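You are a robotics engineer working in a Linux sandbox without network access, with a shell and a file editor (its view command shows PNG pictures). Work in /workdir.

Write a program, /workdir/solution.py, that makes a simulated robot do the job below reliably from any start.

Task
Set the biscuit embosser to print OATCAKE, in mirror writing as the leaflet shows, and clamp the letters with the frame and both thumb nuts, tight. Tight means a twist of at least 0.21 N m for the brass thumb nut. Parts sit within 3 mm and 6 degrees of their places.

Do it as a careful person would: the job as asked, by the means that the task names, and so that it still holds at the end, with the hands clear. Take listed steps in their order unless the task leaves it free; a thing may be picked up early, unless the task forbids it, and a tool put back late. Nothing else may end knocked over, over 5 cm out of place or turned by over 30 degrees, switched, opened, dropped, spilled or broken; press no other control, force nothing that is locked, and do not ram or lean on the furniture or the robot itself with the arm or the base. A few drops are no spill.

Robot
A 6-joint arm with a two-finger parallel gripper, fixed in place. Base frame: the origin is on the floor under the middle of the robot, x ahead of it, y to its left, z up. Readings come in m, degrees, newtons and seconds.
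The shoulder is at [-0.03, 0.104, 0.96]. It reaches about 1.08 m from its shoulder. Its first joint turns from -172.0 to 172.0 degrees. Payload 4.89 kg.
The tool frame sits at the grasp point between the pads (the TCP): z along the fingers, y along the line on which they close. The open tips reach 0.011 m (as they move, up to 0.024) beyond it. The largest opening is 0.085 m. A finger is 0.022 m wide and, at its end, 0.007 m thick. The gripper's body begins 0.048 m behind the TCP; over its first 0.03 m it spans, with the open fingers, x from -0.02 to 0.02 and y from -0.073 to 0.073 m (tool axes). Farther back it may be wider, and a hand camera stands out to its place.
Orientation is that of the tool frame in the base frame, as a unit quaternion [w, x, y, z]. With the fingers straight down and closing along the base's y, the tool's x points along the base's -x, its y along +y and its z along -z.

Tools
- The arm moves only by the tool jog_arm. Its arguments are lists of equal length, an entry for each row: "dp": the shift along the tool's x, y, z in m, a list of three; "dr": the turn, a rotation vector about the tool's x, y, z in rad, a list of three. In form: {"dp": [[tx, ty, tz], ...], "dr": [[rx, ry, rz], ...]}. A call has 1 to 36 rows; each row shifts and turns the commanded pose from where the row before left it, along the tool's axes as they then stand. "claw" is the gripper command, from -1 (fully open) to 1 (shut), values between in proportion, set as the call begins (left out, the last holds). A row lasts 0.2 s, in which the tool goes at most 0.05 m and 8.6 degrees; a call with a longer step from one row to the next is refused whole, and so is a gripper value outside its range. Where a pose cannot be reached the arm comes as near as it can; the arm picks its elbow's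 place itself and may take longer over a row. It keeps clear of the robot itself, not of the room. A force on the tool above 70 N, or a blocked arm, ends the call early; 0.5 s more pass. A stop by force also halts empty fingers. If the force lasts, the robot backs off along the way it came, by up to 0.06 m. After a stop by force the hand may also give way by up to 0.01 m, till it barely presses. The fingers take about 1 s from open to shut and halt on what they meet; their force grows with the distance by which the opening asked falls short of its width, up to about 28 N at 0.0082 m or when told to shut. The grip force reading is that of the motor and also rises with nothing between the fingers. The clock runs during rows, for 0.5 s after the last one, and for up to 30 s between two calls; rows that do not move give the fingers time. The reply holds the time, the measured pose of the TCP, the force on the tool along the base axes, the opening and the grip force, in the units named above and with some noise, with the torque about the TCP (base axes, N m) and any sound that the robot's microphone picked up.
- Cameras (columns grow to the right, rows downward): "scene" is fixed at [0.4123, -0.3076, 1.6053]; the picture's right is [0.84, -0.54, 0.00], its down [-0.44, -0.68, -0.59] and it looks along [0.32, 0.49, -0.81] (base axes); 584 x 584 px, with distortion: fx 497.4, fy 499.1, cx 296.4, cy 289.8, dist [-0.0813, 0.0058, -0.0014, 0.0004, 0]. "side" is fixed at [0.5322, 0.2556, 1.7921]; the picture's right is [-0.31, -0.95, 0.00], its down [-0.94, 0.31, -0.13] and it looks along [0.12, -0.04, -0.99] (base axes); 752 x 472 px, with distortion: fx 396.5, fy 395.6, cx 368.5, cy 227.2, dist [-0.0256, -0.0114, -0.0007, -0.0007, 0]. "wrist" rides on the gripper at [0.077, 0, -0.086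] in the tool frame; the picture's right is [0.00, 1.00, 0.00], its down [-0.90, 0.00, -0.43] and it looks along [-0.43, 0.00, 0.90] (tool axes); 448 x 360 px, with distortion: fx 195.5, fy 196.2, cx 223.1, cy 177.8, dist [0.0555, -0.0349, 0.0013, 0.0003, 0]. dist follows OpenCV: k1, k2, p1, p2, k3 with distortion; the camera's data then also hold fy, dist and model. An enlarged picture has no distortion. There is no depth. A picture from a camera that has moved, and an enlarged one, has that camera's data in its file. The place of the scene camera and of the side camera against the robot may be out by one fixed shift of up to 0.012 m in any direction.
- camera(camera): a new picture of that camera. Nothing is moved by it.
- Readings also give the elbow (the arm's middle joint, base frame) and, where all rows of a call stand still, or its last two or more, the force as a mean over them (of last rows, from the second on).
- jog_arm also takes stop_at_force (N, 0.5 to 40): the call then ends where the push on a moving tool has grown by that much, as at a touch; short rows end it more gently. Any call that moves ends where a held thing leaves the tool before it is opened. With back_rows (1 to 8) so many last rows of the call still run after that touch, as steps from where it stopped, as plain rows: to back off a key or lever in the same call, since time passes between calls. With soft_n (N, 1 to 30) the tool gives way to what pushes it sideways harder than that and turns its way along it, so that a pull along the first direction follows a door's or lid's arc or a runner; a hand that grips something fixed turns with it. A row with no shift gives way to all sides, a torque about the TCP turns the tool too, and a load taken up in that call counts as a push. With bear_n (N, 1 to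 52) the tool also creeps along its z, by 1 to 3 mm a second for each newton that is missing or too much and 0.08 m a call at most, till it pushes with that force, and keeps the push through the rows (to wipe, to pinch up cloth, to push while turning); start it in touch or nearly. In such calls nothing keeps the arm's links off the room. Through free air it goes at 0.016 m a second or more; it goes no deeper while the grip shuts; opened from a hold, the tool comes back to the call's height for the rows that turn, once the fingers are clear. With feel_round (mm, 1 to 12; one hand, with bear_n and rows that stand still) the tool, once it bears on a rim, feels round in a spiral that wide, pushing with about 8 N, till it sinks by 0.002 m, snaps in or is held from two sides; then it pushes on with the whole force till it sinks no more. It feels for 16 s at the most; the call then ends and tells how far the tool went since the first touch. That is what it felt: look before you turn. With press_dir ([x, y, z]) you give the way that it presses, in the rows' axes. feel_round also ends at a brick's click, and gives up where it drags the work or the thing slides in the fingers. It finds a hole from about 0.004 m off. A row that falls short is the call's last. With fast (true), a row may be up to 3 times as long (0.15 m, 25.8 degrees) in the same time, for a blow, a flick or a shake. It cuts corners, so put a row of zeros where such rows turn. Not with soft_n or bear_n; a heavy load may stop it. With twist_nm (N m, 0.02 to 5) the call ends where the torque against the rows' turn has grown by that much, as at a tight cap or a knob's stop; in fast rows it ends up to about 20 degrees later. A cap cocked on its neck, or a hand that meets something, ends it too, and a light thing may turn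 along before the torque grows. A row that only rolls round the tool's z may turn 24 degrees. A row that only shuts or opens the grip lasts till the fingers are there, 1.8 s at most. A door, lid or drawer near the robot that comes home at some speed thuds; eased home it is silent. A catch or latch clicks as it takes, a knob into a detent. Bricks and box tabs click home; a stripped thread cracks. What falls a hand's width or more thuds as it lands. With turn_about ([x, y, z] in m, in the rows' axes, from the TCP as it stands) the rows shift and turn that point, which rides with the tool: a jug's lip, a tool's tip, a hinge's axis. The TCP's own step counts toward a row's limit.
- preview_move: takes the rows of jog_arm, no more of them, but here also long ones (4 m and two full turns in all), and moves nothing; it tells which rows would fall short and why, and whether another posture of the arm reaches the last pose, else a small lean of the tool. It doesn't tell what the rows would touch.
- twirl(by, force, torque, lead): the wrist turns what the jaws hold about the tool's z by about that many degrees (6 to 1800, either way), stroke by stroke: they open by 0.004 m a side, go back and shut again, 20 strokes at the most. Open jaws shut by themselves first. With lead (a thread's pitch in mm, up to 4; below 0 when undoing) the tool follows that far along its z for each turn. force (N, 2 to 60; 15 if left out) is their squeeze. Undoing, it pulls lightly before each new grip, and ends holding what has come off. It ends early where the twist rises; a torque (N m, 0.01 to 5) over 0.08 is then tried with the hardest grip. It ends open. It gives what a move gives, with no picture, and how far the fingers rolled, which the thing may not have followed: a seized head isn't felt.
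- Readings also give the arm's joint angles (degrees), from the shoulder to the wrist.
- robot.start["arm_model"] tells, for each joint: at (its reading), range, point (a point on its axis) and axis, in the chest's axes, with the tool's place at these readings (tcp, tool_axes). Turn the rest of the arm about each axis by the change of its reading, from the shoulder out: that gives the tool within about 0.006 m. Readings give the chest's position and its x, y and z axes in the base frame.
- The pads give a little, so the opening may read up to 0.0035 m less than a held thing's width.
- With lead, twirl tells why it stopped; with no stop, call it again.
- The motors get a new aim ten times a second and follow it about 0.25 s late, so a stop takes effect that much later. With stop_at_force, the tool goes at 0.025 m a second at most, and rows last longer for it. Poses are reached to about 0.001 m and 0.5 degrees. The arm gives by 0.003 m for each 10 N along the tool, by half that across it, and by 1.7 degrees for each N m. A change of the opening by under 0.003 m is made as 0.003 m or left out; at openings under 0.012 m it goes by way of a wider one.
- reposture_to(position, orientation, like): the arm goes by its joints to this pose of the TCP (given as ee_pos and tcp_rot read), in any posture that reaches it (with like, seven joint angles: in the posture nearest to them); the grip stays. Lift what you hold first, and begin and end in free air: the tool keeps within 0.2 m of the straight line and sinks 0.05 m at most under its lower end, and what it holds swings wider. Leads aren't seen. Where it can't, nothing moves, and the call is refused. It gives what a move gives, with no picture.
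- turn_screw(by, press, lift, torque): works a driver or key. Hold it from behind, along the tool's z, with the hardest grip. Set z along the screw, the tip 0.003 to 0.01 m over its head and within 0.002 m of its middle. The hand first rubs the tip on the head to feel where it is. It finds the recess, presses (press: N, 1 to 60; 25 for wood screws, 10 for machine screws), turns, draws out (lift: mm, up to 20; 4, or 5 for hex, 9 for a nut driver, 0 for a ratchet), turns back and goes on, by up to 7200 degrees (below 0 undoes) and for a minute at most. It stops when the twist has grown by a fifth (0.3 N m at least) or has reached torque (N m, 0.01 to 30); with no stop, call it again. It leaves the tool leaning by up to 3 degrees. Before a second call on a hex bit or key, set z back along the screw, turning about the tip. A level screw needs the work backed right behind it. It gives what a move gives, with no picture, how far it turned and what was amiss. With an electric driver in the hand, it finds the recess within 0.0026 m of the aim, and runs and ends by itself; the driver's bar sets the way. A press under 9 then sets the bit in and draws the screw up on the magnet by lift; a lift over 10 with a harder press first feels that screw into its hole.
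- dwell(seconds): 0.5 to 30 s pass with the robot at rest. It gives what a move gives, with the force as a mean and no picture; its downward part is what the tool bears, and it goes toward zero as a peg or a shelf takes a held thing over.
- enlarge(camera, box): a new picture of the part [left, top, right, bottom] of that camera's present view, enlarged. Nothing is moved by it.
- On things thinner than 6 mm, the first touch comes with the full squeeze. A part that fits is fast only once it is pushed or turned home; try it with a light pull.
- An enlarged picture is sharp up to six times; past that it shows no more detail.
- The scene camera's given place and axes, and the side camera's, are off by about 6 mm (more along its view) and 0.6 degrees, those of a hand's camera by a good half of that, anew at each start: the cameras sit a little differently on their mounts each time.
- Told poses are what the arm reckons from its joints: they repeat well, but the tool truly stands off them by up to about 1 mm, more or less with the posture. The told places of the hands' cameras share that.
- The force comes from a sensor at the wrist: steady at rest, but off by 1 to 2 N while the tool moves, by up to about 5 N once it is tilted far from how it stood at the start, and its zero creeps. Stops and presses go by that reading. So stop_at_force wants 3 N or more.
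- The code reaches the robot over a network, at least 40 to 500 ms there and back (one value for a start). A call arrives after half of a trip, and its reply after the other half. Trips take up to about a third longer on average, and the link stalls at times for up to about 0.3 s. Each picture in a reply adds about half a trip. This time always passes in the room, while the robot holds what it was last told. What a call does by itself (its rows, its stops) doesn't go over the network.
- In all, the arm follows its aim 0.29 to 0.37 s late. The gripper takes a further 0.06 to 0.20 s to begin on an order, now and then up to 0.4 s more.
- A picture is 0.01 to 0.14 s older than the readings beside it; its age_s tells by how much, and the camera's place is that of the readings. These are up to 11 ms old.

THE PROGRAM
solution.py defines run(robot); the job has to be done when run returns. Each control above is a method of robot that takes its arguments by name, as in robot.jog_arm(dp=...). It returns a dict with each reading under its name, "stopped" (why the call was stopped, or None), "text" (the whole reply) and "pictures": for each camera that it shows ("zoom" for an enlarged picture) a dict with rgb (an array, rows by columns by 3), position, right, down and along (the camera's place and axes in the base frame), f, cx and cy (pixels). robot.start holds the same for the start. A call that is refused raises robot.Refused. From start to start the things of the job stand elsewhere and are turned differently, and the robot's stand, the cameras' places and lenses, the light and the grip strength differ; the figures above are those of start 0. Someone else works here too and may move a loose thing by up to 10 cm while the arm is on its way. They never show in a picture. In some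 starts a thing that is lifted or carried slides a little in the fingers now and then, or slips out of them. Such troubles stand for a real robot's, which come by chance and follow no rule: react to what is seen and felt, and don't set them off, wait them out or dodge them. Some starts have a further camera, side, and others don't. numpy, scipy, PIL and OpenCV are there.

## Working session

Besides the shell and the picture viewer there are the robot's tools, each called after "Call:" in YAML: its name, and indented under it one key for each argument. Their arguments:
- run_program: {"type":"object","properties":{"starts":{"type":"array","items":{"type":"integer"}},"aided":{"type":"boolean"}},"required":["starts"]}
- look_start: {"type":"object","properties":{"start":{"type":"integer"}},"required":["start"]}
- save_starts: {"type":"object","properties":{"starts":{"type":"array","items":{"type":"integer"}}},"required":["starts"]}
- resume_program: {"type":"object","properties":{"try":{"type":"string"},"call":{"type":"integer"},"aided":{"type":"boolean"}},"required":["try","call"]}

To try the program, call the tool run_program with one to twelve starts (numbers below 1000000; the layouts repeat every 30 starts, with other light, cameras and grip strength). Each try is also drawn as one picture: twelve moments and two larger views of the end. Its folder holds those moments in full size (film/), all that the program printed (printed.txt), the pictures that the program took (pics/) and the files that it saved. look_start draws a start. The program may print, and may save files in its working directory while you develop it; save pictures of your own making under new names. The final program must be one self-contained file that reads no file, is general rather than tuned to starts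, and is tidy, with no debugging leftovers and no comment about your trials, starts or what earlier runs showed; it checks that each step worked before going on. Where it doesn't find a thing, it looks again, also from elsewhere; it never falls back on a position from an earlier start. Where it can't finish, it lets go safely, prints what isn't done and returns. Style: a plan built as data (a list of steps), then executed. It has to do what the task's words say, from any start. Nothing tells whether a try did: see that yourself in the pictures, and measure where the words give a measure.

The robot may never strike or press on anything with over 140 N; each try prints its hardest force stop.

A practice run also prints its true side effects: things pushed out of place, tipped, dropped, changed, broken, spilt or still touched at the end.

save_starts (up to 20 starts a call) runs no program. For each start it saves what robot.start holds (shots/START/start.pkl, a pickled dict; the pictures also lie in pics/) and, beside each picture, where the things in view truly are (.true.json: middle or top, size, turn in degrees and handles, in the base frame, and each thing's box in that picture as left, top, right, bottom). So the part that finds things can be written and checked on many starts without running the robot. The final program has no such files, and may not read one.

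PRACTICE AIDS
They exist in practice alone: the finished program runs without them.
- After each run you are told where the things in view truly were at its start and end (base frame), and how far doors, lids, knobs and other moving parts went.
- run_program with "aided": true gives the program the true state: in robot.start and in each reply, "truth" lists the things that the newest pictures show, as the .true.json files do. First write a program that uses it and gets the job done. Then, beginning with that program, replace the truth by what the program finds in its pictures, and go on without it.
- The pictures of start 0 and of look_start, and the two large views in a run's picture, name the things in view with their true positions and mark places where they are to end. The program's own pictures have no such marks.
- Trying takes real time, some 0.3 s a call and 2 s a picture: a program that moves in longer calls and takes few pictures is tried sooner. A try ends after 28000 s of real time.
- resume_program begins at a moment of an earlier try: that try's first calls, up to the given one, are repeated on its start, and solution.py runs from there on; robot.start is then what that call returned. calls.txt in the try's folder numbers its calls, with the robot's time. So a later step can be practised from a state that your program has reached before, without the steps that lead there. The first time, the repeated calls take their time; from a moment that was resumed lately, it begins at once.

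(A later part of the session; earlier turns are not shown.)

```bash
cd /workdir && cat src/p5_bench.py src/p6_eyes.py
```

```text
# ---------------------------------------------------------------- the bench and what is in the way

CRUISE = 0.060        # above the board, clear of the studs and the nuts on them
FRAME_SWAY = 0.018    # more for the frame, whose ends may dip
FRAME_SEAT = shift(Z * (POCKET_FLOOR + FOOT_HEIGHT) * MM)


def pocket_seat(place):
    """The seat of the word's letter at that place; the word runs from right to left."""
    return shift(np.array([((len(WORD) - 1) / 2 - place) * POCKET_PITCH, 0, POCKET_FLOOR]) * MM)


def nut_seat(side):
    return FRAME_SEAT @ shift(np.array([side * STUD_X, 0, FRAME_THICKNESS]) * MM)


def is_upright(thing):
    return tilt_of(thing.pose) < 0.1 * DEG


def spins_of(kind):
    """The turns about its z that leave a part looking the same."""
    return [turn(Z * angle * DEG) for angle in range(0, 360, {"nut": 15, "frame": 180, "O": 180}.get(kind, 360))]


def separation(a, b, enough=0.02):
    """The distance between two bodies (shape, pose), as far as it is under enough."""
    least = enough
    for (shape, pose), (other, other_pose) in ((a, b), (b, a)):
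        points = apply(inverse(other_pose) @ pose, shape.edge_points)
        points = points[((points > other.corners.min(0) - enough) & (points < other.corners.max(0) + enough)).all(1)]
        if len(points):
            least = min(least, other.distance(points).min())
    return least


def farthest_move(shape, a, b):
    """How far, along any axis, a corner of the shape moves between two poses."""
    return np.abs(apply(a - b, shape.corners)).max()


def lowest(bodies):
    return min(apply(pose, shape.corners)[:, 2].min() for shape, pose in bodies)


def square(point, half):
    return point + np.array(list(product((-half, half), (-half, half), [0])))


class Bench:
    """The board, the things on and round it, and the room that they leave."""

    def __init__(self, board, linkage):
        self.board, self.linkage, self.things = Thing("board", board), linkage, []

    @property
    def level(self):
        return self.board.pose[2, 3]

    @property
    def fixtures(self):
        """The leaflet leans back from the board's far edge."""
        board = self.board.pose
        leaflet = board @ shift(Y * BOARD[1] * MM) @ turn(-X * 37 * DEG)
        return [self.board, Thing("table", board), Thing("rests", board), Thing("leaflet", leaflet)]

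    @property
    def frame_place(self):
        """The frame's pose on its rests."""
        return self.board.pose @ shift(np.array([0, REST_Y, REST_HEIGHT]) * MM)

    @property
    def bed(self):
        return self.one("bed")

    def one(self, kind):
        return next((thing for thing in self.things if thing.kind == kind), None)

    def fitted(self, kinds=PARTS):
        return [thing for thing in self.things if thing.seat is not None and thing.kind in kinds]

    def loose_parts(self):
        return [thing for thing in self.things if thing.seat is None and thing.kind in PARTS + ["blank"]]

    def at_seat(self, kind, seat):
        return next((thing for thing in self.fitted([kind]) if np.hypot(*(thing.seat - seat)[:2, 3]) < 0.01), None)

    def adopt(self, thing):
        """Counts a part as fitted if it lies on a seat of its own, or is a nut on a stud."""
        pose = inverse(self.bed.pose) @ thing.pose
        if thing.kind == "nut":
            seat = nut_seat(np.sign(pose[0, 3]))
            aside, rise = np.hypot(*(pose - seat)[:2, 3]), pose[2, 3] - seat[2, 3]
            if aside < 5 * MM and -4 * MM < rise < STUD_TOP * MM - seat[2, 3] and tilt_of(pose) < 15 * DEG:
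                thing.seat = shift(Z * rise) @ seat
            return
        seats = [pocket_seat(place) for place, letter in enumerate(WORD) if letter == thing.kind]
        for seat, spin in product([FRAME_SEAT] if thing.kind == "frame" else seats, spins_of(thing.kind)):
            if farthest_move(thing.shape, pose, seat @ spin) < 3.5 * MM:
                thing.seat = seat @ spin

    def assembly(self):
        """The bed with the letters and the frame that are fitted on it as one shape, and the bodies round it."""
        parts, prisms = self.fitted([*WORD, "frame"]), list(self.bed.shape.prisms)
        for part in parts:
            turned, offset = part.seat[:2, :2].T, part.seat[:3, 3] / MM
            prisms += [(outline @ turned + offset[:2], low + offset[2], high + offset[2], colour)
                       for outline, low, high, colour in part.shape.prisms]
        return Shape(prisms, 2.0, 0.5), self.bodies(self.bed, *parts)

    def missing(self):
        """The kinds of things that the job needs and that have not been found; a blank may be any letter."""
        found = Counter(thing.kind for thing in self.things)
        lacking = list((Counter(PARTS + ["bed"]) - found).elements())
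        letters = [kind for kind in lacking if kind in GLYPHS]
        return [kind for kind in lacking if kind not in GLYPHS] + letters[found["blank"]:]

    def bodies(self, *left_out):
        return [thing.body for thing in self.things if thing not in left_out]

    def put_bed(self, pose):
        self.bed.pose = pose
        for thing in self.fitted():
            thing.pose = pose @ thing.seat

    def inset(self, points):
        """How far inside the board's edge the points lie."""
        return (np.multiply(BOARD[:2], MM) - abs(apply(inverse(self.board.pose), points)[..., :2])).min(-1)

    def ground_at(self, point):
        return self.level - (BOARD[2] * MM if self.inset(point) < 0 else 0)

    def in_work_area(self, point):
        """On the table round the board, but not on the leaflet with its printed parts."""
        x, y, _ = apply(inverse(self.board.pose), point) / MM
        return abs(x) < BOARD[0] + 110 and -BOARD[1] - 170 < y < BOARD[1] + (0 if abs(x) < 240 else 100)

    def room(self, body, *left_out):
        """The body's distance from the nearest thing or fixture."""
        middle = apply(body[1], body[0].middle)
        return min((separation(body, other.body) for other in self.things + self.fixtures if other not in left_out
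                    and np.linalg.norm(other.middle - middle) < body[0].radius + other.shape.radius + 0.02),
                   default=0.02)

    def hand_room(self, tool, opening, *left_out):
        """As room(), for the hand; nothing where the arm cannot reach or its wrist would be in the way."""
        if not self.linkage.reaches(tool):
            return -1.0
        wrist = self.linkage.solve(tool)[3]
        if wrist[:, 2].min() < self.level + 0.10 or any(
                other.shape.distance(apply(inverse(other.pose), wrist)).min() < 0.085 for other in self.fixtures):
            return -1.0
        return self.room((hand_shape(round(opening / MM)), tool), *left_out)

    def free_spots(self, thing, kept_clear=()):
        """Places on the board within easy reach and with room all round, the nearest to the thing first."""
        spots = apply(self.board.pose, list(product(np.arange(-0.36, 0.37, 0.02), np.arange(-0.14, 0.15, 0.02), [0])))
        spots = spots[np.linalg.norm((spots - self.linkage.shoulder)[:, :2], axis=1) < sum(self.linkage.links) + 0.03]
        for shape, pose in [*self.bodies(thing), *kept_clear, (SHAPES["rests"], self.board.pose)]:
            spots = spots[shape.distance(apply(inverse(pose), spots + 0.01 * Z)) > 0.045]
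        return spots[np.argsort(np.linalg.norm(spots - thing.middle, axis=1))]


# ---------------------------------------------------------------- getting about and looking

# Where the camera looks for the board, in the base frame: the point, the slant and the distance.
LOOKOUTS = [((0.80, 0.15, 0.75), 24, 0.62), ((0.75, -0.2, 0.75), 20, 0.7), ((0.65, 0.45, 0.75), 20, 0.7),
            ((0.55, 0.1, 0.75), 8, 0.75)]
# Views of one spot: the bearing from straight out and the slant in degrees, and the distance.
ROUND = [(-135, 42, 0.2), (-45, 42, 0.2), (45, 42, 0.2), (135, 42, 0.2)]
CALIBRATION = [(0, 5, 0.28), (-100, 28, 0.17), (0, 52, 0.18), (0, -8, 0.17), (100, 28, 0.17)]


class Scout:
    """Moves the arm about above the bench and keeps the bench up to date."""

    def __init__(self, robot):
        self.arm = Arm(robot)
        self.linkage = self.arm.linkage
        self.bench = None
        self.held, self.hold = None, None    # the thing in the fingers and its pose in the tool frame

    def load(self, tool):
        """The bodies that move with the tool."""
        hand = [(hand_shape(round(self.arm.opening / MM)), tool)]
        return hand + ([(self.held.shape, tool @ self.hold)] if self.held else [])

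    def lifted(self, tool):
        if self.bench is None:
            return tool
        sway = FRAME_SWAY if self.held and self.held.kind == "frame" else 0
        return shift(Z * max(0, self.bench.level + CRUISE + sway - lowest(self.load(tool)))) @ tool

    def passable(self, tool):
        if self.bench is None:
            return self.linkage.reaches(tool)
        return self.bench.hand_room(tool, self.arm.opening, self.held) > 4 * MM

    def route(self, goal):
        """Poses that lead up, across and down to the goal; they bow towards the robot where they must."""
        start = self.arm.aim
        turned = np.abs(np.subtract(self.linkage.split(start)[1], self.linkage.split(goal)[1]))
        count = int(max(gap(start, goal)[0] / 0.038, max(gap(start, goal)[1], turned) / (7.4 * DEG))) + 1
        inward = -self.linkage.outward((start[:3, 3] + goal[:3, 3]) / 2)
        for bow in (0, 0.03, 0.07, 0.15):
            way = [self.lifted(shift(bow * np.sin(np.pi * share) * (inward + 0.4 * Z))
                               @ self.linkage.swing(start, goal, share)) for share in np.linspace(0, 1, count + 1)]
            if all(self.passable(pose) for pose in way[1:-1]):
                return [pose for pose, before in zip(way + [goal], [start] + way) if sum(gap(pose, before)) > 1e-4]
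        raise Trouble("there is no free way for the arm")

    def travel(self, goal, opening=None):
        grip = {} if opening is None else {"claw": claw_for(opening)}
        stopped = self.arm.move(*self.route(goal), stride=0.048, rest=True, **grip)
        if stopped:
            raise Trouble(f"the arm was stopped on its way ({stopped})")
        if self.held:
            self.held.pose = self.arm.pose @ self.hold

    def view_of(self, point, half, bearing, slant, distance, yaw=None):
        """Pictures a square round the point from about that bearing and slant, or from nearer the robot."""
        outward = self.linkage.outward(point)
        bearing = np.arctan2(outward[1], outward[0]) + bearing * DEG
        ray = heading(bearing) * np.sin(slant * DEG) - Z * np.cos(slant * DEG)
        for lean, back in product((0, 0.15, 0.3, 0.5, 0.8, 1.2), (0, 0.03, 0.06)):
            tool = self.arm.viewpoint(point, unit(ray + lean * outward), distance + back,
                                      bearing if yaw is None else yaw)
            if self.linkage.reaches(tool, 0.02) and self.passable(tool) and np.allclose(self.lifted(tool), tool):
                self.travel(tool, None if self.held else WIDEST)
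                return self.arm.look(square(point, half))
        return None

    def views_of(self, point, half, stations):
        """Pictures of the point from the stations, in the order that turns the hand least."""
        if self.linkage.solve(self.arm.aim)[1] < 0:
            stations = sorted(stations, key=lambda station: -station[0])
        views = [self.view_of(point, half, *station) for station in stations]
        return [view for view in views if view]


# ---------------------------------------------------------------- taking stock

TILES = [(x, -0.19) for x in (0.375, 0.125, -0.125, -0.375)] + [(x, 0.05) for x in (-0.375, -0.125, 0.125, 0.375)]
SWEEPS = [(0, 5), (70, 28), (-70, 28)]    # the bearing and slant of each look over the tiles
PITCHING = (0.5 * MM, 2 * MM, 0.01, 1e-6, 0.2, 0.02)    # the play of a frame that may hang on a stud


class Surveyor(Scout):
    """Finds the things of the job."""

    def __init__(self, robot):
        super().__init__(robot)
        self.doubtful = {"blank"}    # the kinds of things for which a look from afar is not trusted

    def survey(self):
        """Looks the whole bench over, and from other sides while something is missing."""
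        if self.bench is None:
            self.first_look()
        for bearing, slant in SWEEPS:
            board = self.bench.board.pose
            views = [self.view_of(apply(board, (x, y, 0.01)), 0.14, bearing, slant, 0.37, yaw_of(board) + np.pi / 2)
                     for x, y in TILES]
            self.take_stock([view for view in views if view])
            if not self.bench.missing():
                return
        raise Trouble("not found: " + ", ".join(self.bench.missing()))

    def first_look(self):
        """Finds the board, and calibrates the camera's mount on one end of the frame."""
        lens = self.arm.lens
        for point, slant, distance in LOOKOUTS:
            view = self.view_of(np.array(point), 0.5, 0, slant, distance, 0)
            if view is None:
                continue
            lens.balance(view)
            board = find_board(view)
            guess = None if board is None else find_frame([view], board)
            if guess is None:
                continue
            self.bench = Bench(board, self.linkage)
            views = self.views_of(apply(guess, (0.095, 0, 0.006)), 0.05, CALIBRATION)
            for play in (LEVEL, FREE) if len(views) > 3 else ():
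                frame, score = fit(SHAPES["frame"], guess, views, (), play, (12, 7, 4, 2, 1, 0.6), calibrate=True)
                if score > 0.8:
                    board[2, 3] = frame[2, 3] - REST_HEIGHT * MM
                    return
                lens.mount = np.eye(4)
            self.bench = None
        raise Trouble("not found: the board with the frame on it")

    def take_stock(self, views):
        bench = self.bench
        board = fit(SHAPES["board"], bench.board.pose, views, play=LEVEL, reaches=(20, 10, 5, 2))[0]
        bench.board.pose = level_pose((*board[:2, 3], bench.level), yaw_of(board))
        bench.things = [thing for thing in bench.things if thing.kind == "bed" or thing.seat is not None]
        if not bench.one("frame"):
            self.locate_frame(views)
        self.locate_bed(views)
        self.locate_parts(RED, views)
        self.locate_parts(BRASS, views)
        if any(kind in GLYPHS for kind in bench.missing()):
            self.locate_parts(WHITE, views)
        if bench.bed:
            for thing in bench.loose_parts():
                bench.adopt(thing)

    def locate_frame(self, views):
        """The frame lies on its rests, unless it has fallen or been moved."""
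        bench, shape = self.bench, SHAPES["frame"]
        guesses = [find_frame(views, bench.board.pose, height) for height in (REST_HEIGHT, 25, 3, 42)]
        guesses = [guess for guess in guesses if guess is not None]
        if not guesses:
            return
        pose, score = fit(shape, guesses[0], views, bench.bodies(bench.bed), SLIDING, (8, 4, 2, 1))
        if score < 0.7 or gap(pose, bench.frame_place)[0] > 0.015 or "frame" in self.doubtful:
            pose, score = self.inspect_frame(guesses, views)
        if score > 0.4:
            bench.things.append(Thing("frame", pose))

    def inspect_frame(self, guesses, views):
        """The frame's pose and score, from all round: it may lean on something, which does not show from above."""
        bench, shape = self.bench, SHAPES["frame"]
        views = views + self.views_of(guesses[0][:3, 3], 0.14, [(bearing, slant, 0.28) for bearing, slant, _ in ROUND])
        pose, score = max((fit(shape, guess @ turn(X * roll * DEG), views, bench.bodies(bench.bed), FREE, (10, 5, 2, 1))
                           for guess, roll in product(guesses, (0, -32, 32))), key=lambda result: result[1])
        level = min((level_pose((*pose[:2, 3], bench.level + height), yaw_of(pose))
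                     for height in (0, REST_HEIGHT * MM, FRAME_SEAT[2, 3])), key=lambda level: gap(level, pose)[0])
        return level if farthest_move(shape, level, pose) < 4 * MM else pose, score

    def locate_bed(self, views):
        """The bed is where the board is hidden, or where it was, or under the frame."""
        bench = self.bench
        guesses = [find_bed(views, bench.board.pose)]
        if bench.bed:
            guesses += [bench.bed.pose, find_frame(views, bench.board.pose, FRAME_SEAT[2, 3] / MM)]
        known = yaw_of(bench.bed.pose if bench.bed else bench.board.pose)
        guesses = [level_pose((*guess[:2, 3], bench.level), known + np.arctan(np.tan(yaw_of(guess) - known)))
                   for guess in guesses if guess is not None]
        if not guesses:
            return
        if not bench.bed:
            bench.things.append(Thing("bed", guesses[0]))
        else:
            shape, others = bench.assembly()
            near = [view for view in views if any(view.shows(guess[:3, 3]) for guess in guesses)] or views
            bench.put_bed(max((fit(shape, guess, near, others, SLIDING, (6, 3, 1.5)) for guess in guesses),
                              key=lambda result: result[1])[0])
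        close = self.bed_views()
        pose, score = self.measure_bed(close + views * (not bench.fitted()))
        if not bench.fitted():
            if score < 0.62:
                pose, score = self.measure_level(pose, score, close + views)
            if score < 0.45:
                bench.things.remove(bench.bed)
                return
        bench.put_bed(pose)
        if not bench.fitted(["frame"]):
            bench.things = [thing for thing in bench.things if thing.seat is None or self.in_place(thing, close)]

    def measure_level(self, pose, score, views):
        """Tries the empty bed higher up, in case the frame that told the board's level lay off its rests."""
        bench = self.bench
        raised, better = max((fit(bench.bed.shape, shift(Z * by * MM) @ pose, views, bench.bodies(bench.bed), LEVEL)
                              for by in (5, 10, 15)), key=lambda result: result[1])
        if better < score + 0.08 or raised[2, 3] < bench.level + 4 * MM:
            return pose, score
        bench.board.pose[2, 3] = raised[2, 3]
        return raised, better

    def measure_bed(self, views, play=SLIDING):
        """The bed's pose and score: by its own edges while a pocket is open, and then by all that it carries."""
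        bench, reaches = self.bench, (2.5, 1.2, 0.6)
        if len(bench.fitted(GLYPHS)) < len(WORD):
            return fit_thing("bed", bench.bed.pose, views, bench.bodies(bench.bed), SLIDING, reaches)
        shape, others = bench.assembly()
        pose, score = fit(shape, bench.bed.pose, views, others, play, reaches)
        return level_pose((*pose[:2, 3], bench.bed.pose[2, 3]), yaw_of(pose)), score

    def bed_views(self):
        views = [self.view_of(apply(self.bench.bed.pose, (x, 0, 0.025)), 0.075, bearing, 25, 0.2)
                 for x, bearing in ((-0.06, 60), (0.06, -60))]
        return [view for view in views if view]

    def in_place(self, thing, views):
        """Whether the views show a fitted thing where it belongs."""
        if thing.kind == "frame":
            pose, score = fit(thing.shape, thing.pose, views, self.bench.bodies(thing), PITCHING)
            return score > 0.6 and farthest_move(thing.shape, pose, thing.pose) < 5 * MM
        pose, score = fit_thing(thing.kind, thing.pose, views, self.bench.bodies(thing), SLIDING, (2.5, 1.2, 0.6))
        distance, angle = gap(pose, thing.pose)
        return score > 0.45 and distance < 2.5 * MM and (angle < 4 * DEG or thing.kind == "nut")

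    def unexplained(self, view, colour, things):
        """Where the view shows the colour, but none of the things.  WHITE is whatever hides the board."""
        if colour != WHITE:
            clouds = [thing.corners[(thing.shape.corner_colours == colour) | (thing.kind == "lump")]
                      for thing in things]
            return view.mask(colour) & ~view.covered(clouds, 3 * MM)
        pixels = np.moveaxis(np.mgrid[:view.size[1], :view.size[0]][::-1], 0, -1)
        mask = (self.bench.inset(view.on_level(pixels, self.bench.level)) > 6 * MM) & ~view.mask(BLUE)
        mask &= ~view.covered([thing.corners for thing in things], 4 * MM)
        return cv2.morphologyEx(mask.astype(np.uint8), cv2.MORPH_OPEN, np.ones((11, 11), np.uint8)) > 0

    def locate_parts(self, colour, views):
        """Explains the patches of a colour, the largest first."""
        bench, dismissed, tried = self.bench, [], []
        height = bench.level + (0.022 if colour == RED else 0.008)
        for _ in range(2 * len(PARTS)):
            sightings = [(view, pixels, view.on_level(pixels.mean(0), height)) for view in views
                         for pixels in patches(self.unexplained(view, colour, bench.things + dismissed), 25, 2)]
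            sightings = [sighting for sighting in sightings if bench.in_work_area(sighting[2])
                         and all(np.linalg.norm(sighting[2] - point) > 5 * MM for point in tried)]
            if not sightings:
                return
            view, pixels, point = max(sightings, key=lambda s: len(s[1]) * (0.1 + s[0].inside(s[1], 3).all()))
            tried.append(point)
            thing, score = identify(colour, [(view, pixels)], [other for other in views if other.shows(point)],
                                    bench.bodies(), bench.ground_at(point))
            if score < 0.68 or thing.kind in self.doubtful or not self.stands_free(thing):
                thing = self.inspect(colour, point, thing)
            if thing:
                bench.things.append(thing)
            else:
                dismissed.append(Thing("lump", shift((*point[:2], bench.ground_at(point)))))

    def stands_free(self, thing):
        """Whether a thing is upright, and clear of the board's edge and of all that it might lean on."""
        insets = self.bench.inset(thing.corners)
        raised = shift(Z * 3 * MM) @ thing.pose
        return (is_upright(thing) and (insets.min() > 0 or insets.max() < -3 * MM)
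                and self.bench.room((thing.shape, raised), thing) > 2 * MM)

    def inspect(self, colour, point, hint):
        """Identifies the thing near the point, in whatever pose, from all round."""
        bench, sightings = self.bench, []
        views = self.views_of(point, 0.04, ROUND)
        for view in views:
            sightings += [(view, pixels) for pixels in patches(self.unexplained(view, colour, bench.things), 60, 6)
                          if np.linalg.norm(pixels.mean(0) - view.project(point)) * view.pixel_size(point) < 0.032][:1]
        if len(sightings) < 2:
            return None
        thing, score = identify(colour, sightings, views, bench.bodies(), hints=[hint])
        if score < 0.55:
            return None
        ground = bench.ground_at(thing.middle)
        if tilt_of(thing.pose) < 3 * DEG and abs(thing.pose[2, 3] - ground) < 2.5 * MM:
            upright = level_pose((*thing.pose[:2, 3], ground), yaw_of(thing.pose))
            thing.pose = fit_thing(thing.kind, upright, views, bench.bodies(), SLIDING)[0]
        return thing
```

```bash
cd /workdir && cat src/p7_hands.py
```

```text
# ---------------------------------------------------------------- grips

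LEANS = [sign * lean for lean in (10, 20, 30, 38, 45, 52) for sign in (-1, 1)]
ENDS, SIDES, ALL_ROUND = (0, 180), (90, 270), range(0, 360, 15)    # the ways in which the fingers may close
FRAME_DEPTHS = (-5, 0), (-0.5, 4), (1.2, 6)    # each with its cost
APPROACH = 0.035    # the last stretch to a grip runs along the tool's axis


@dataclass(eq=False)
class Grip:
    tool: np.ndarray    # the tool's pose in the thing's frame
    width: float
    cost: float         # counts against the grip like so many mm less room


def grip_family(closings, width, depth, leans=(0,), offsets=(0,), base=STILL, cost=0.0):
    """Grips that lean about the closing line, with the fingers' lowest corner at a depth (degrees and mm)."""
    grips = []
    for closing, lean, offset in product(closings, leans, offsets):
        tips = np.array([offset * np.sign(lean), 0, depth + 11 * abs(np.sin(lean * DEG))]) * MM
        tool = (base @ turn(Z * closing * DEG) @ shift(tips) @ turn(Y * lean * DEG) @ FINGERS_DOWN
                @ shift(-Z * tip_reach(width * MM)))
        grips.append(Grip(tool, width * MM, cost + abs(lean) / 20))
    return grips


@lru_cache(maxsize=None)
def fitting_grips(kind):
    """The grips from which a part can be fitted; the frame's are as deep as what it lies on allows."""
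    if kind == "frame":
        return [grip for depth, cost in FRAME_DEPTHS for grip in grip_family(ENDS, 52, depth, cost=cost)]
    return grip_family(ALL_ROUND, 29, 4) if kind == "nut" else grip_family(ENDS, 26, 13)


@lru_cache(maxsize=None)
def grips_for(kind):
    """All the grips by which a part can be moved."""
    grips = list(fitting_grips(kind))
    if kind == "frame":
        for (depth, cost), side in product(FRAME_DEPTHS, (-1, 1)):
            grips += grip_family(SIDES, 36, depth, (0, -15, 15), base=shift(X * side * 0.11), cost=cost + 1)
            for x in (0, -0.05, 0.05):
                grips += grip_family(ENDS, 12, depth, base=shift((x, side * 0.02, 0)), cost=cost + 1 + 10 * abs(x))
    elif kind == "nut":
        grips += grip_family(ALL_ROUND, 29, 3, LEANS, (0, -4))
        grips += grip_family(ALL_ROUND, 29, 3, LEANS, (0, -4), upside_down(NUT_HEIGHT), 1)
    else:
        grips += grip_family(ENDS, 26, 12.5, LEANS, (0, 2.5)) + grip_family(SIDES, 22, 9, [0] + LEANS, cost=0.5)
        grips += grip_family(ENDS, 36, 16, LEANS, (0, 2.5), upside_down(BLOCK_HEIGHT), 1)
    return grips


def landings(thing):
    """The orientations in which a thing may be set down, the best first; from a small tilt it rocks upright."""
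    upright = [STILL] + [turn(heading(side * DEG) * 15 * DEG) for side in range(0, 360, 90)]
    on_side = [turn(heading(side * DEG) * np.pi / 2)
               for side in (range(0, 360, 15) if thing.kind == "nut" else (90, 270))]
    return on_side if tilt_of(thing.pose) > 125 * DEG else upright


# ---------------------------------------------------------------- picking up and setting down

NUDGED = (2 * MM,) * 3 + (3 * DEG,) * 2 + (10 * DEG,)
# How a held thing may sit between the pads: as gripped, sunk, or slid any way.
# For each: the play of the fit, its first shifts along x and z (mm), and the score by which it must win.
HOLDS = [((MM, MM, 0.1 * MM, 0.1 * DEG, 0.1 * DEG), [(0, 0)], 0.0),
         ((0.15 * MM, 0.5 * MM, 10 * MM, 0.1 * DEG, 0.1 * DEG), [(0, -3), (0, -7)], 0.05),
         ((8 * MM, MM, 8 * MM, 0.1 * DEG, 15 * DEG), list(product((-5, 0, 5), (0, -5))), 0.12)]


class Handler(Surveyor):
    """Picks things up and sets them down."""

    def __init__(self, robot):
        super().__init__(robot)
        self.grip, self.taken_from = None, None
        self.used = Counter()    # how often each thing's grips were tried, so that retries differ

    def above(self, tool, opening):
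        """The tool pose from which the open hand comes down to a grip."""
        back = tool @ shift(-Z * APPROACH)
        return shift(Z * max(0, self.bench.level + CRUISE - lowest([(hand_shape(round(opening / MM)), back)]))) @ back

    def room_to_grip(self, thing, tool, width, opening):
        """The least room that the hand has on its way into a grip and out of it."""
        room = self.bench.hand_room(tool, width, thing)
        for pose in (tool, tool @ shift(-Z * APPROACH / 2), self.above(tool, opening), shift(Z * 0.075) @ tool):
            if room > 0:
                room = min(room, self.bench.hand_room(pose, opening, *([] if pose is tool else [thing])))
        return room

    def ways_to_grip(self, thing, grips):
        """The (grip, opening) pairs that the hand has room for, the best first."""
        ways = []
        for grip, spare in product(grips, (0.016, 0.009)):
            tool = thing.pose @ grip.tool
            lean = np.pi - tilt_of(tool)
            if lean < 56 * DEG:
                room = self.room_to_grip(thing, tool, grip.width, grip.width + spare)
                merit = (min(room, 4 * MM) / MM - grip.cost - lean / (40 * DEG) + 50 * spare
                         - 0.2 * abs(self.linkage.solve(tool)[1]) - 1.5 * self.used[thing.kind, grip])
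                ways += [(merit, grip, grip.width + spare)] if room > 0.6 * MM else []
        return [way[1:] for way in sorted(ways, key=lambda way: -way[0])]

    def views_along(self, thing):
        """Pictures of a thing from where the hand is: one of each end of a long thing, and one of the whole."""
        if thing.kind not in ("bed", "frame"):
            return [self.arm.look(square(thing.middle, 0.032))]
        ends = [apply(thing.pose, (x * MM, 0, thing.shape.middle[2])) for x in (-STUD_X, STUD_X)]
        return [self.arm.look(square(end, 0.04)) for end in ends] + [self.arm.look(thing.corners)]

    def confirm(self, thing):
        """Measures a thing again, as it may have been moved."""
        play = NUDGED if not is_upright(thing) else LEVEL if thing.kind == "frame" else SLIDING
        pose, score = fit_thing(thing.kind, thing.pose, self.views_along(thing), self.bench.bodies(thing), play)
        if score < 0.55:
            self.doubtful.add(thing.kind)
            raise Trouble(f"the {thing.kind} is not where it was")
        thing.pose = with_x(pose, thing.pose) if thing.kind == "nut" else pose

    def close_on(self, thing, grip, opening, squeeze=0.0):
        """Comes down from above a thing and closes on it."""
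        tool = thing.pose @ grip.tool
        self.arm.move(tool @ shift(-Z * APPROACH), rest=True)
        if self.arm.move(tool, stride=0.005, stop_at_force=6) and gap(self.arm.pose, tool)[0] > 3 * MM:
            self.arm.move(tool @ shift(-Z * APPROACH))
            raise Trouble(f"the fingers met something at the {thing.kind}")
        self.arm.set_opening(squeeze)
        if abs(self.arm.opening - grip.width) > 3.6 * MM:
            self.arm.set_opening(opening)
            self.arm.move(tool @ shift(-Z * APPROACH))
            raise Trouble(f"the fingers did not close on the {thing.kind} as they should")

    def pick(self, thing, grip, opening):
        self.travel(self.above(thing.pose @ grip.tool, opening), opening)
        self.confirm(thing)
        self.used[thing.kind, grip] += 1
        self.close_on(thing, grip, opening)
        miss = (inverse(thing.pose @ grip.tool) @ self.arm.pose)[:3, 3] * (1, 0, 1)
        self.held, self.hold, self.grip, self.taken_from = thing, inverse(grip.tool @ shift(miss)), grip, thing.pose
        if self.arm.move(shift(Z * 0.012) @ self.arm.aim, stride=0.004, stop_at_force=8) and self.still_holds():
            self.release()
            raise Trouble(f"the {thing.kind} is caught on something")
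        self.arm.move(self.lifted(self.arm.aim), stride=0.02)
        self.check_grip()
        self.used[thing.kind, grip] -= 1

    def still_holds(self):
        return self.held is not None and abs(self.arm.opening - self.grip.width) < 4 * MM

    def check_grip(self):
        if not self.still_holds():
            raise Trouble(f"the {self.held.kind} has slipped from the fingers")

    def measure_hold(self, views):
        """Finds how the held thing sits between the pads, in which it may have slid."""
        thing, believed = self.held, self.arm.pose @ self.hold
        is_nut, results = thing.kind == "nut", []
        guess = with_x(believed, self.arm.pose) if is_nut else believed
        for play, shifts, handicap in HOLDS:
            for x, z in shifts:
                pose, score = fit_thing(thing.kind, guess @ shift(np.array([x, 0, z]) * MM), views, (),
                                        (*play, 0.5 if is_nut else 0.4 * DEG), (3 if handicap else 1.8, 1.2, 0.6))
                results.append((score - handicap, pose))
            if max(score for score, _ in results) > 0.8:
                break
        score, pose = max(results, key=lambda result: result[0])
        if score < 0.4:
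            raise Trouble(f"the {thing.kind} cannot be made out in the fingers")
        thing.pose = with_x(pose, believed) if is_nut else pose
        self.hold = inverse(self.arm.pose) @ thing.pose

    def release(self):
        """Opens a little, draws back and rises."""
        opening = self.grip.width + 0.009
        self.arm.set_opening(opening)
        self.held = None
        self.arm.move(self.arm.aim @ shift(-Z * APPROACH), self.above(self.arm.aim, opening), stride=0.02, rest=True)

    def places_for(self, thing, hold, width, kept_clear=()):
        """Yields free places in which the hand can set the thing down from this hold; the frame's is its rests."""
        bench, now = self.bench, thing.pose @ inverse(hold)

        def nearest_first(poses):
            return sorted(poses, key=lambda pose: gap(pose @ inverse(hold), now)[1])

        if thing.kind == "frame":
            poses = nearest_first(bench.frame_place @ spin for spin in spins_of("frame"))
        else:
            poses = (shift(spot - Z * lowest([(thing.shape, pose)])) @ pose for landing in landings(thing)
                     if np.pi - tilt_of(landing @ inverse(hold)) < 56 * DEG
                     for spot, pose in product(bench.free_spots(thing, kept_clear)[:60:4], nearest_first(
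                         turn(Z * yaw * DEG) @ landing for yaw in range(0, 360, 30))))
        for pose in poses:
            if self.room_to_grip(thing, pose @ inverse(hold), width, width + 0.014) > 1.5 * MM:
                yield pose

    def set_down(self, pose):
        """Lowers the held thing till it touches, and lets go; tells whether that was at the pose."""
        thing, tool = self.held, pose @ inverse(self.hold)
        self.travel(self.lifted(tool))
        self.check_grip()
        if not self.arm.move(shift(Z * 0.008) @ tool, stride=0.005, stop_at_force=5):
            self.arm.move(shift(-Z * 0.006) @ tool, stride=0.0015, stop_at_force=4)
        self.check_grip()
        if self.arm.pose[2, 3] > tool[2, 3] + 0.012:
            self.arm.move(self.lifted(self.arm.aim))
            return False
        self.release()
        thing.pose = pose
        if tilt_of(pose) < 20 * DEG and thing.kind != "frame":
            thing.pose = level_pose((*pose[:2, 3], self.bench.level), yaw_of(pose))
        return True

    def restage(self, thing, kept_clear=()):
        """Sets a part down upright on a free spot; one that is upside down is laid on its side."""
        grips = [grip for grip in grips_for(thing.kind)
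                 if any(np.pi - tilt_of(landing @ grip.tool) < 56 * DEG for landing in landings(thing))]
        for grip, opening in self.ways_to_grip(thing, grips)[:40]:
            pose = next(self.places_for(thing, inverse(grip.tool), grip.width, kept_clear), None)
            if pose is not None:
                self.pick(thing, grip, opening)
                if not self.set_down(pose):
                    raise Trouble(f"the spot for the {thing.kind} was not free")
                if thing.kind != "frame":
                    self.find_again(thing)
                return
        raise Trouble(f"there is no way to take hold of the {thing.kind}")

    def find_again(self, thing):
        """Measures a part that has just been set down, as it may have rocked or rolled."""
        self.bench.things.remove(thing)
        colour, point = BRASS if thing.kind == "nut" else RED, thing.middle
        view = self.view_of(point, 0.04, 0, 8, 0.2) if is_upright(thing) else None
        pose, score = fit_thing(thing.kind, thing.pose, [view], self.bench.bodies(), SLIDING,
                                (7, 3, 1.5, 0.6)) if view else (None, 0)
        found = Thing(thing.kind, pose) if score > 0.68 else self.inspect(colour, point, thing)
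        if found is None:
            raise Trouble(f"the {thing.kind} is not where it was set down")
        self.bench.things.append(found)

    def let_go(self):
        """Frees the hand after a trouble: what it holds is set down, not dropped."""
        if self.still_holds():
            thing = self.held
            try:
                self.arm.move(self.lifted(self.arm.aim), stride=0.01)
                thing.pose = self.arm.pose @ self.hold
                places = list(islice(self.places_for(thing, self.hold, self.grip.width), 0, 40, 13))
                if any(self.set_down(pose) for pose in places + [self.taken_from]):
                    return
            except Trouble:
                pass
            if self.still_holds():
                self.arm.move(shift(-Z * (CRUISE + 0.03)) @ self.arm.aim, stride=0.004, stop_at_force=4)
                self.release()
        self.held = None
        if self.arm.opening > 0.015 and self.arm.grip_force > 10:
            self.arm.set_opening(min(self.arm.opening + 0.008, WIDEST))
        self.arm.move(self.lifted(self.arm.aim), stride=0.02)
```

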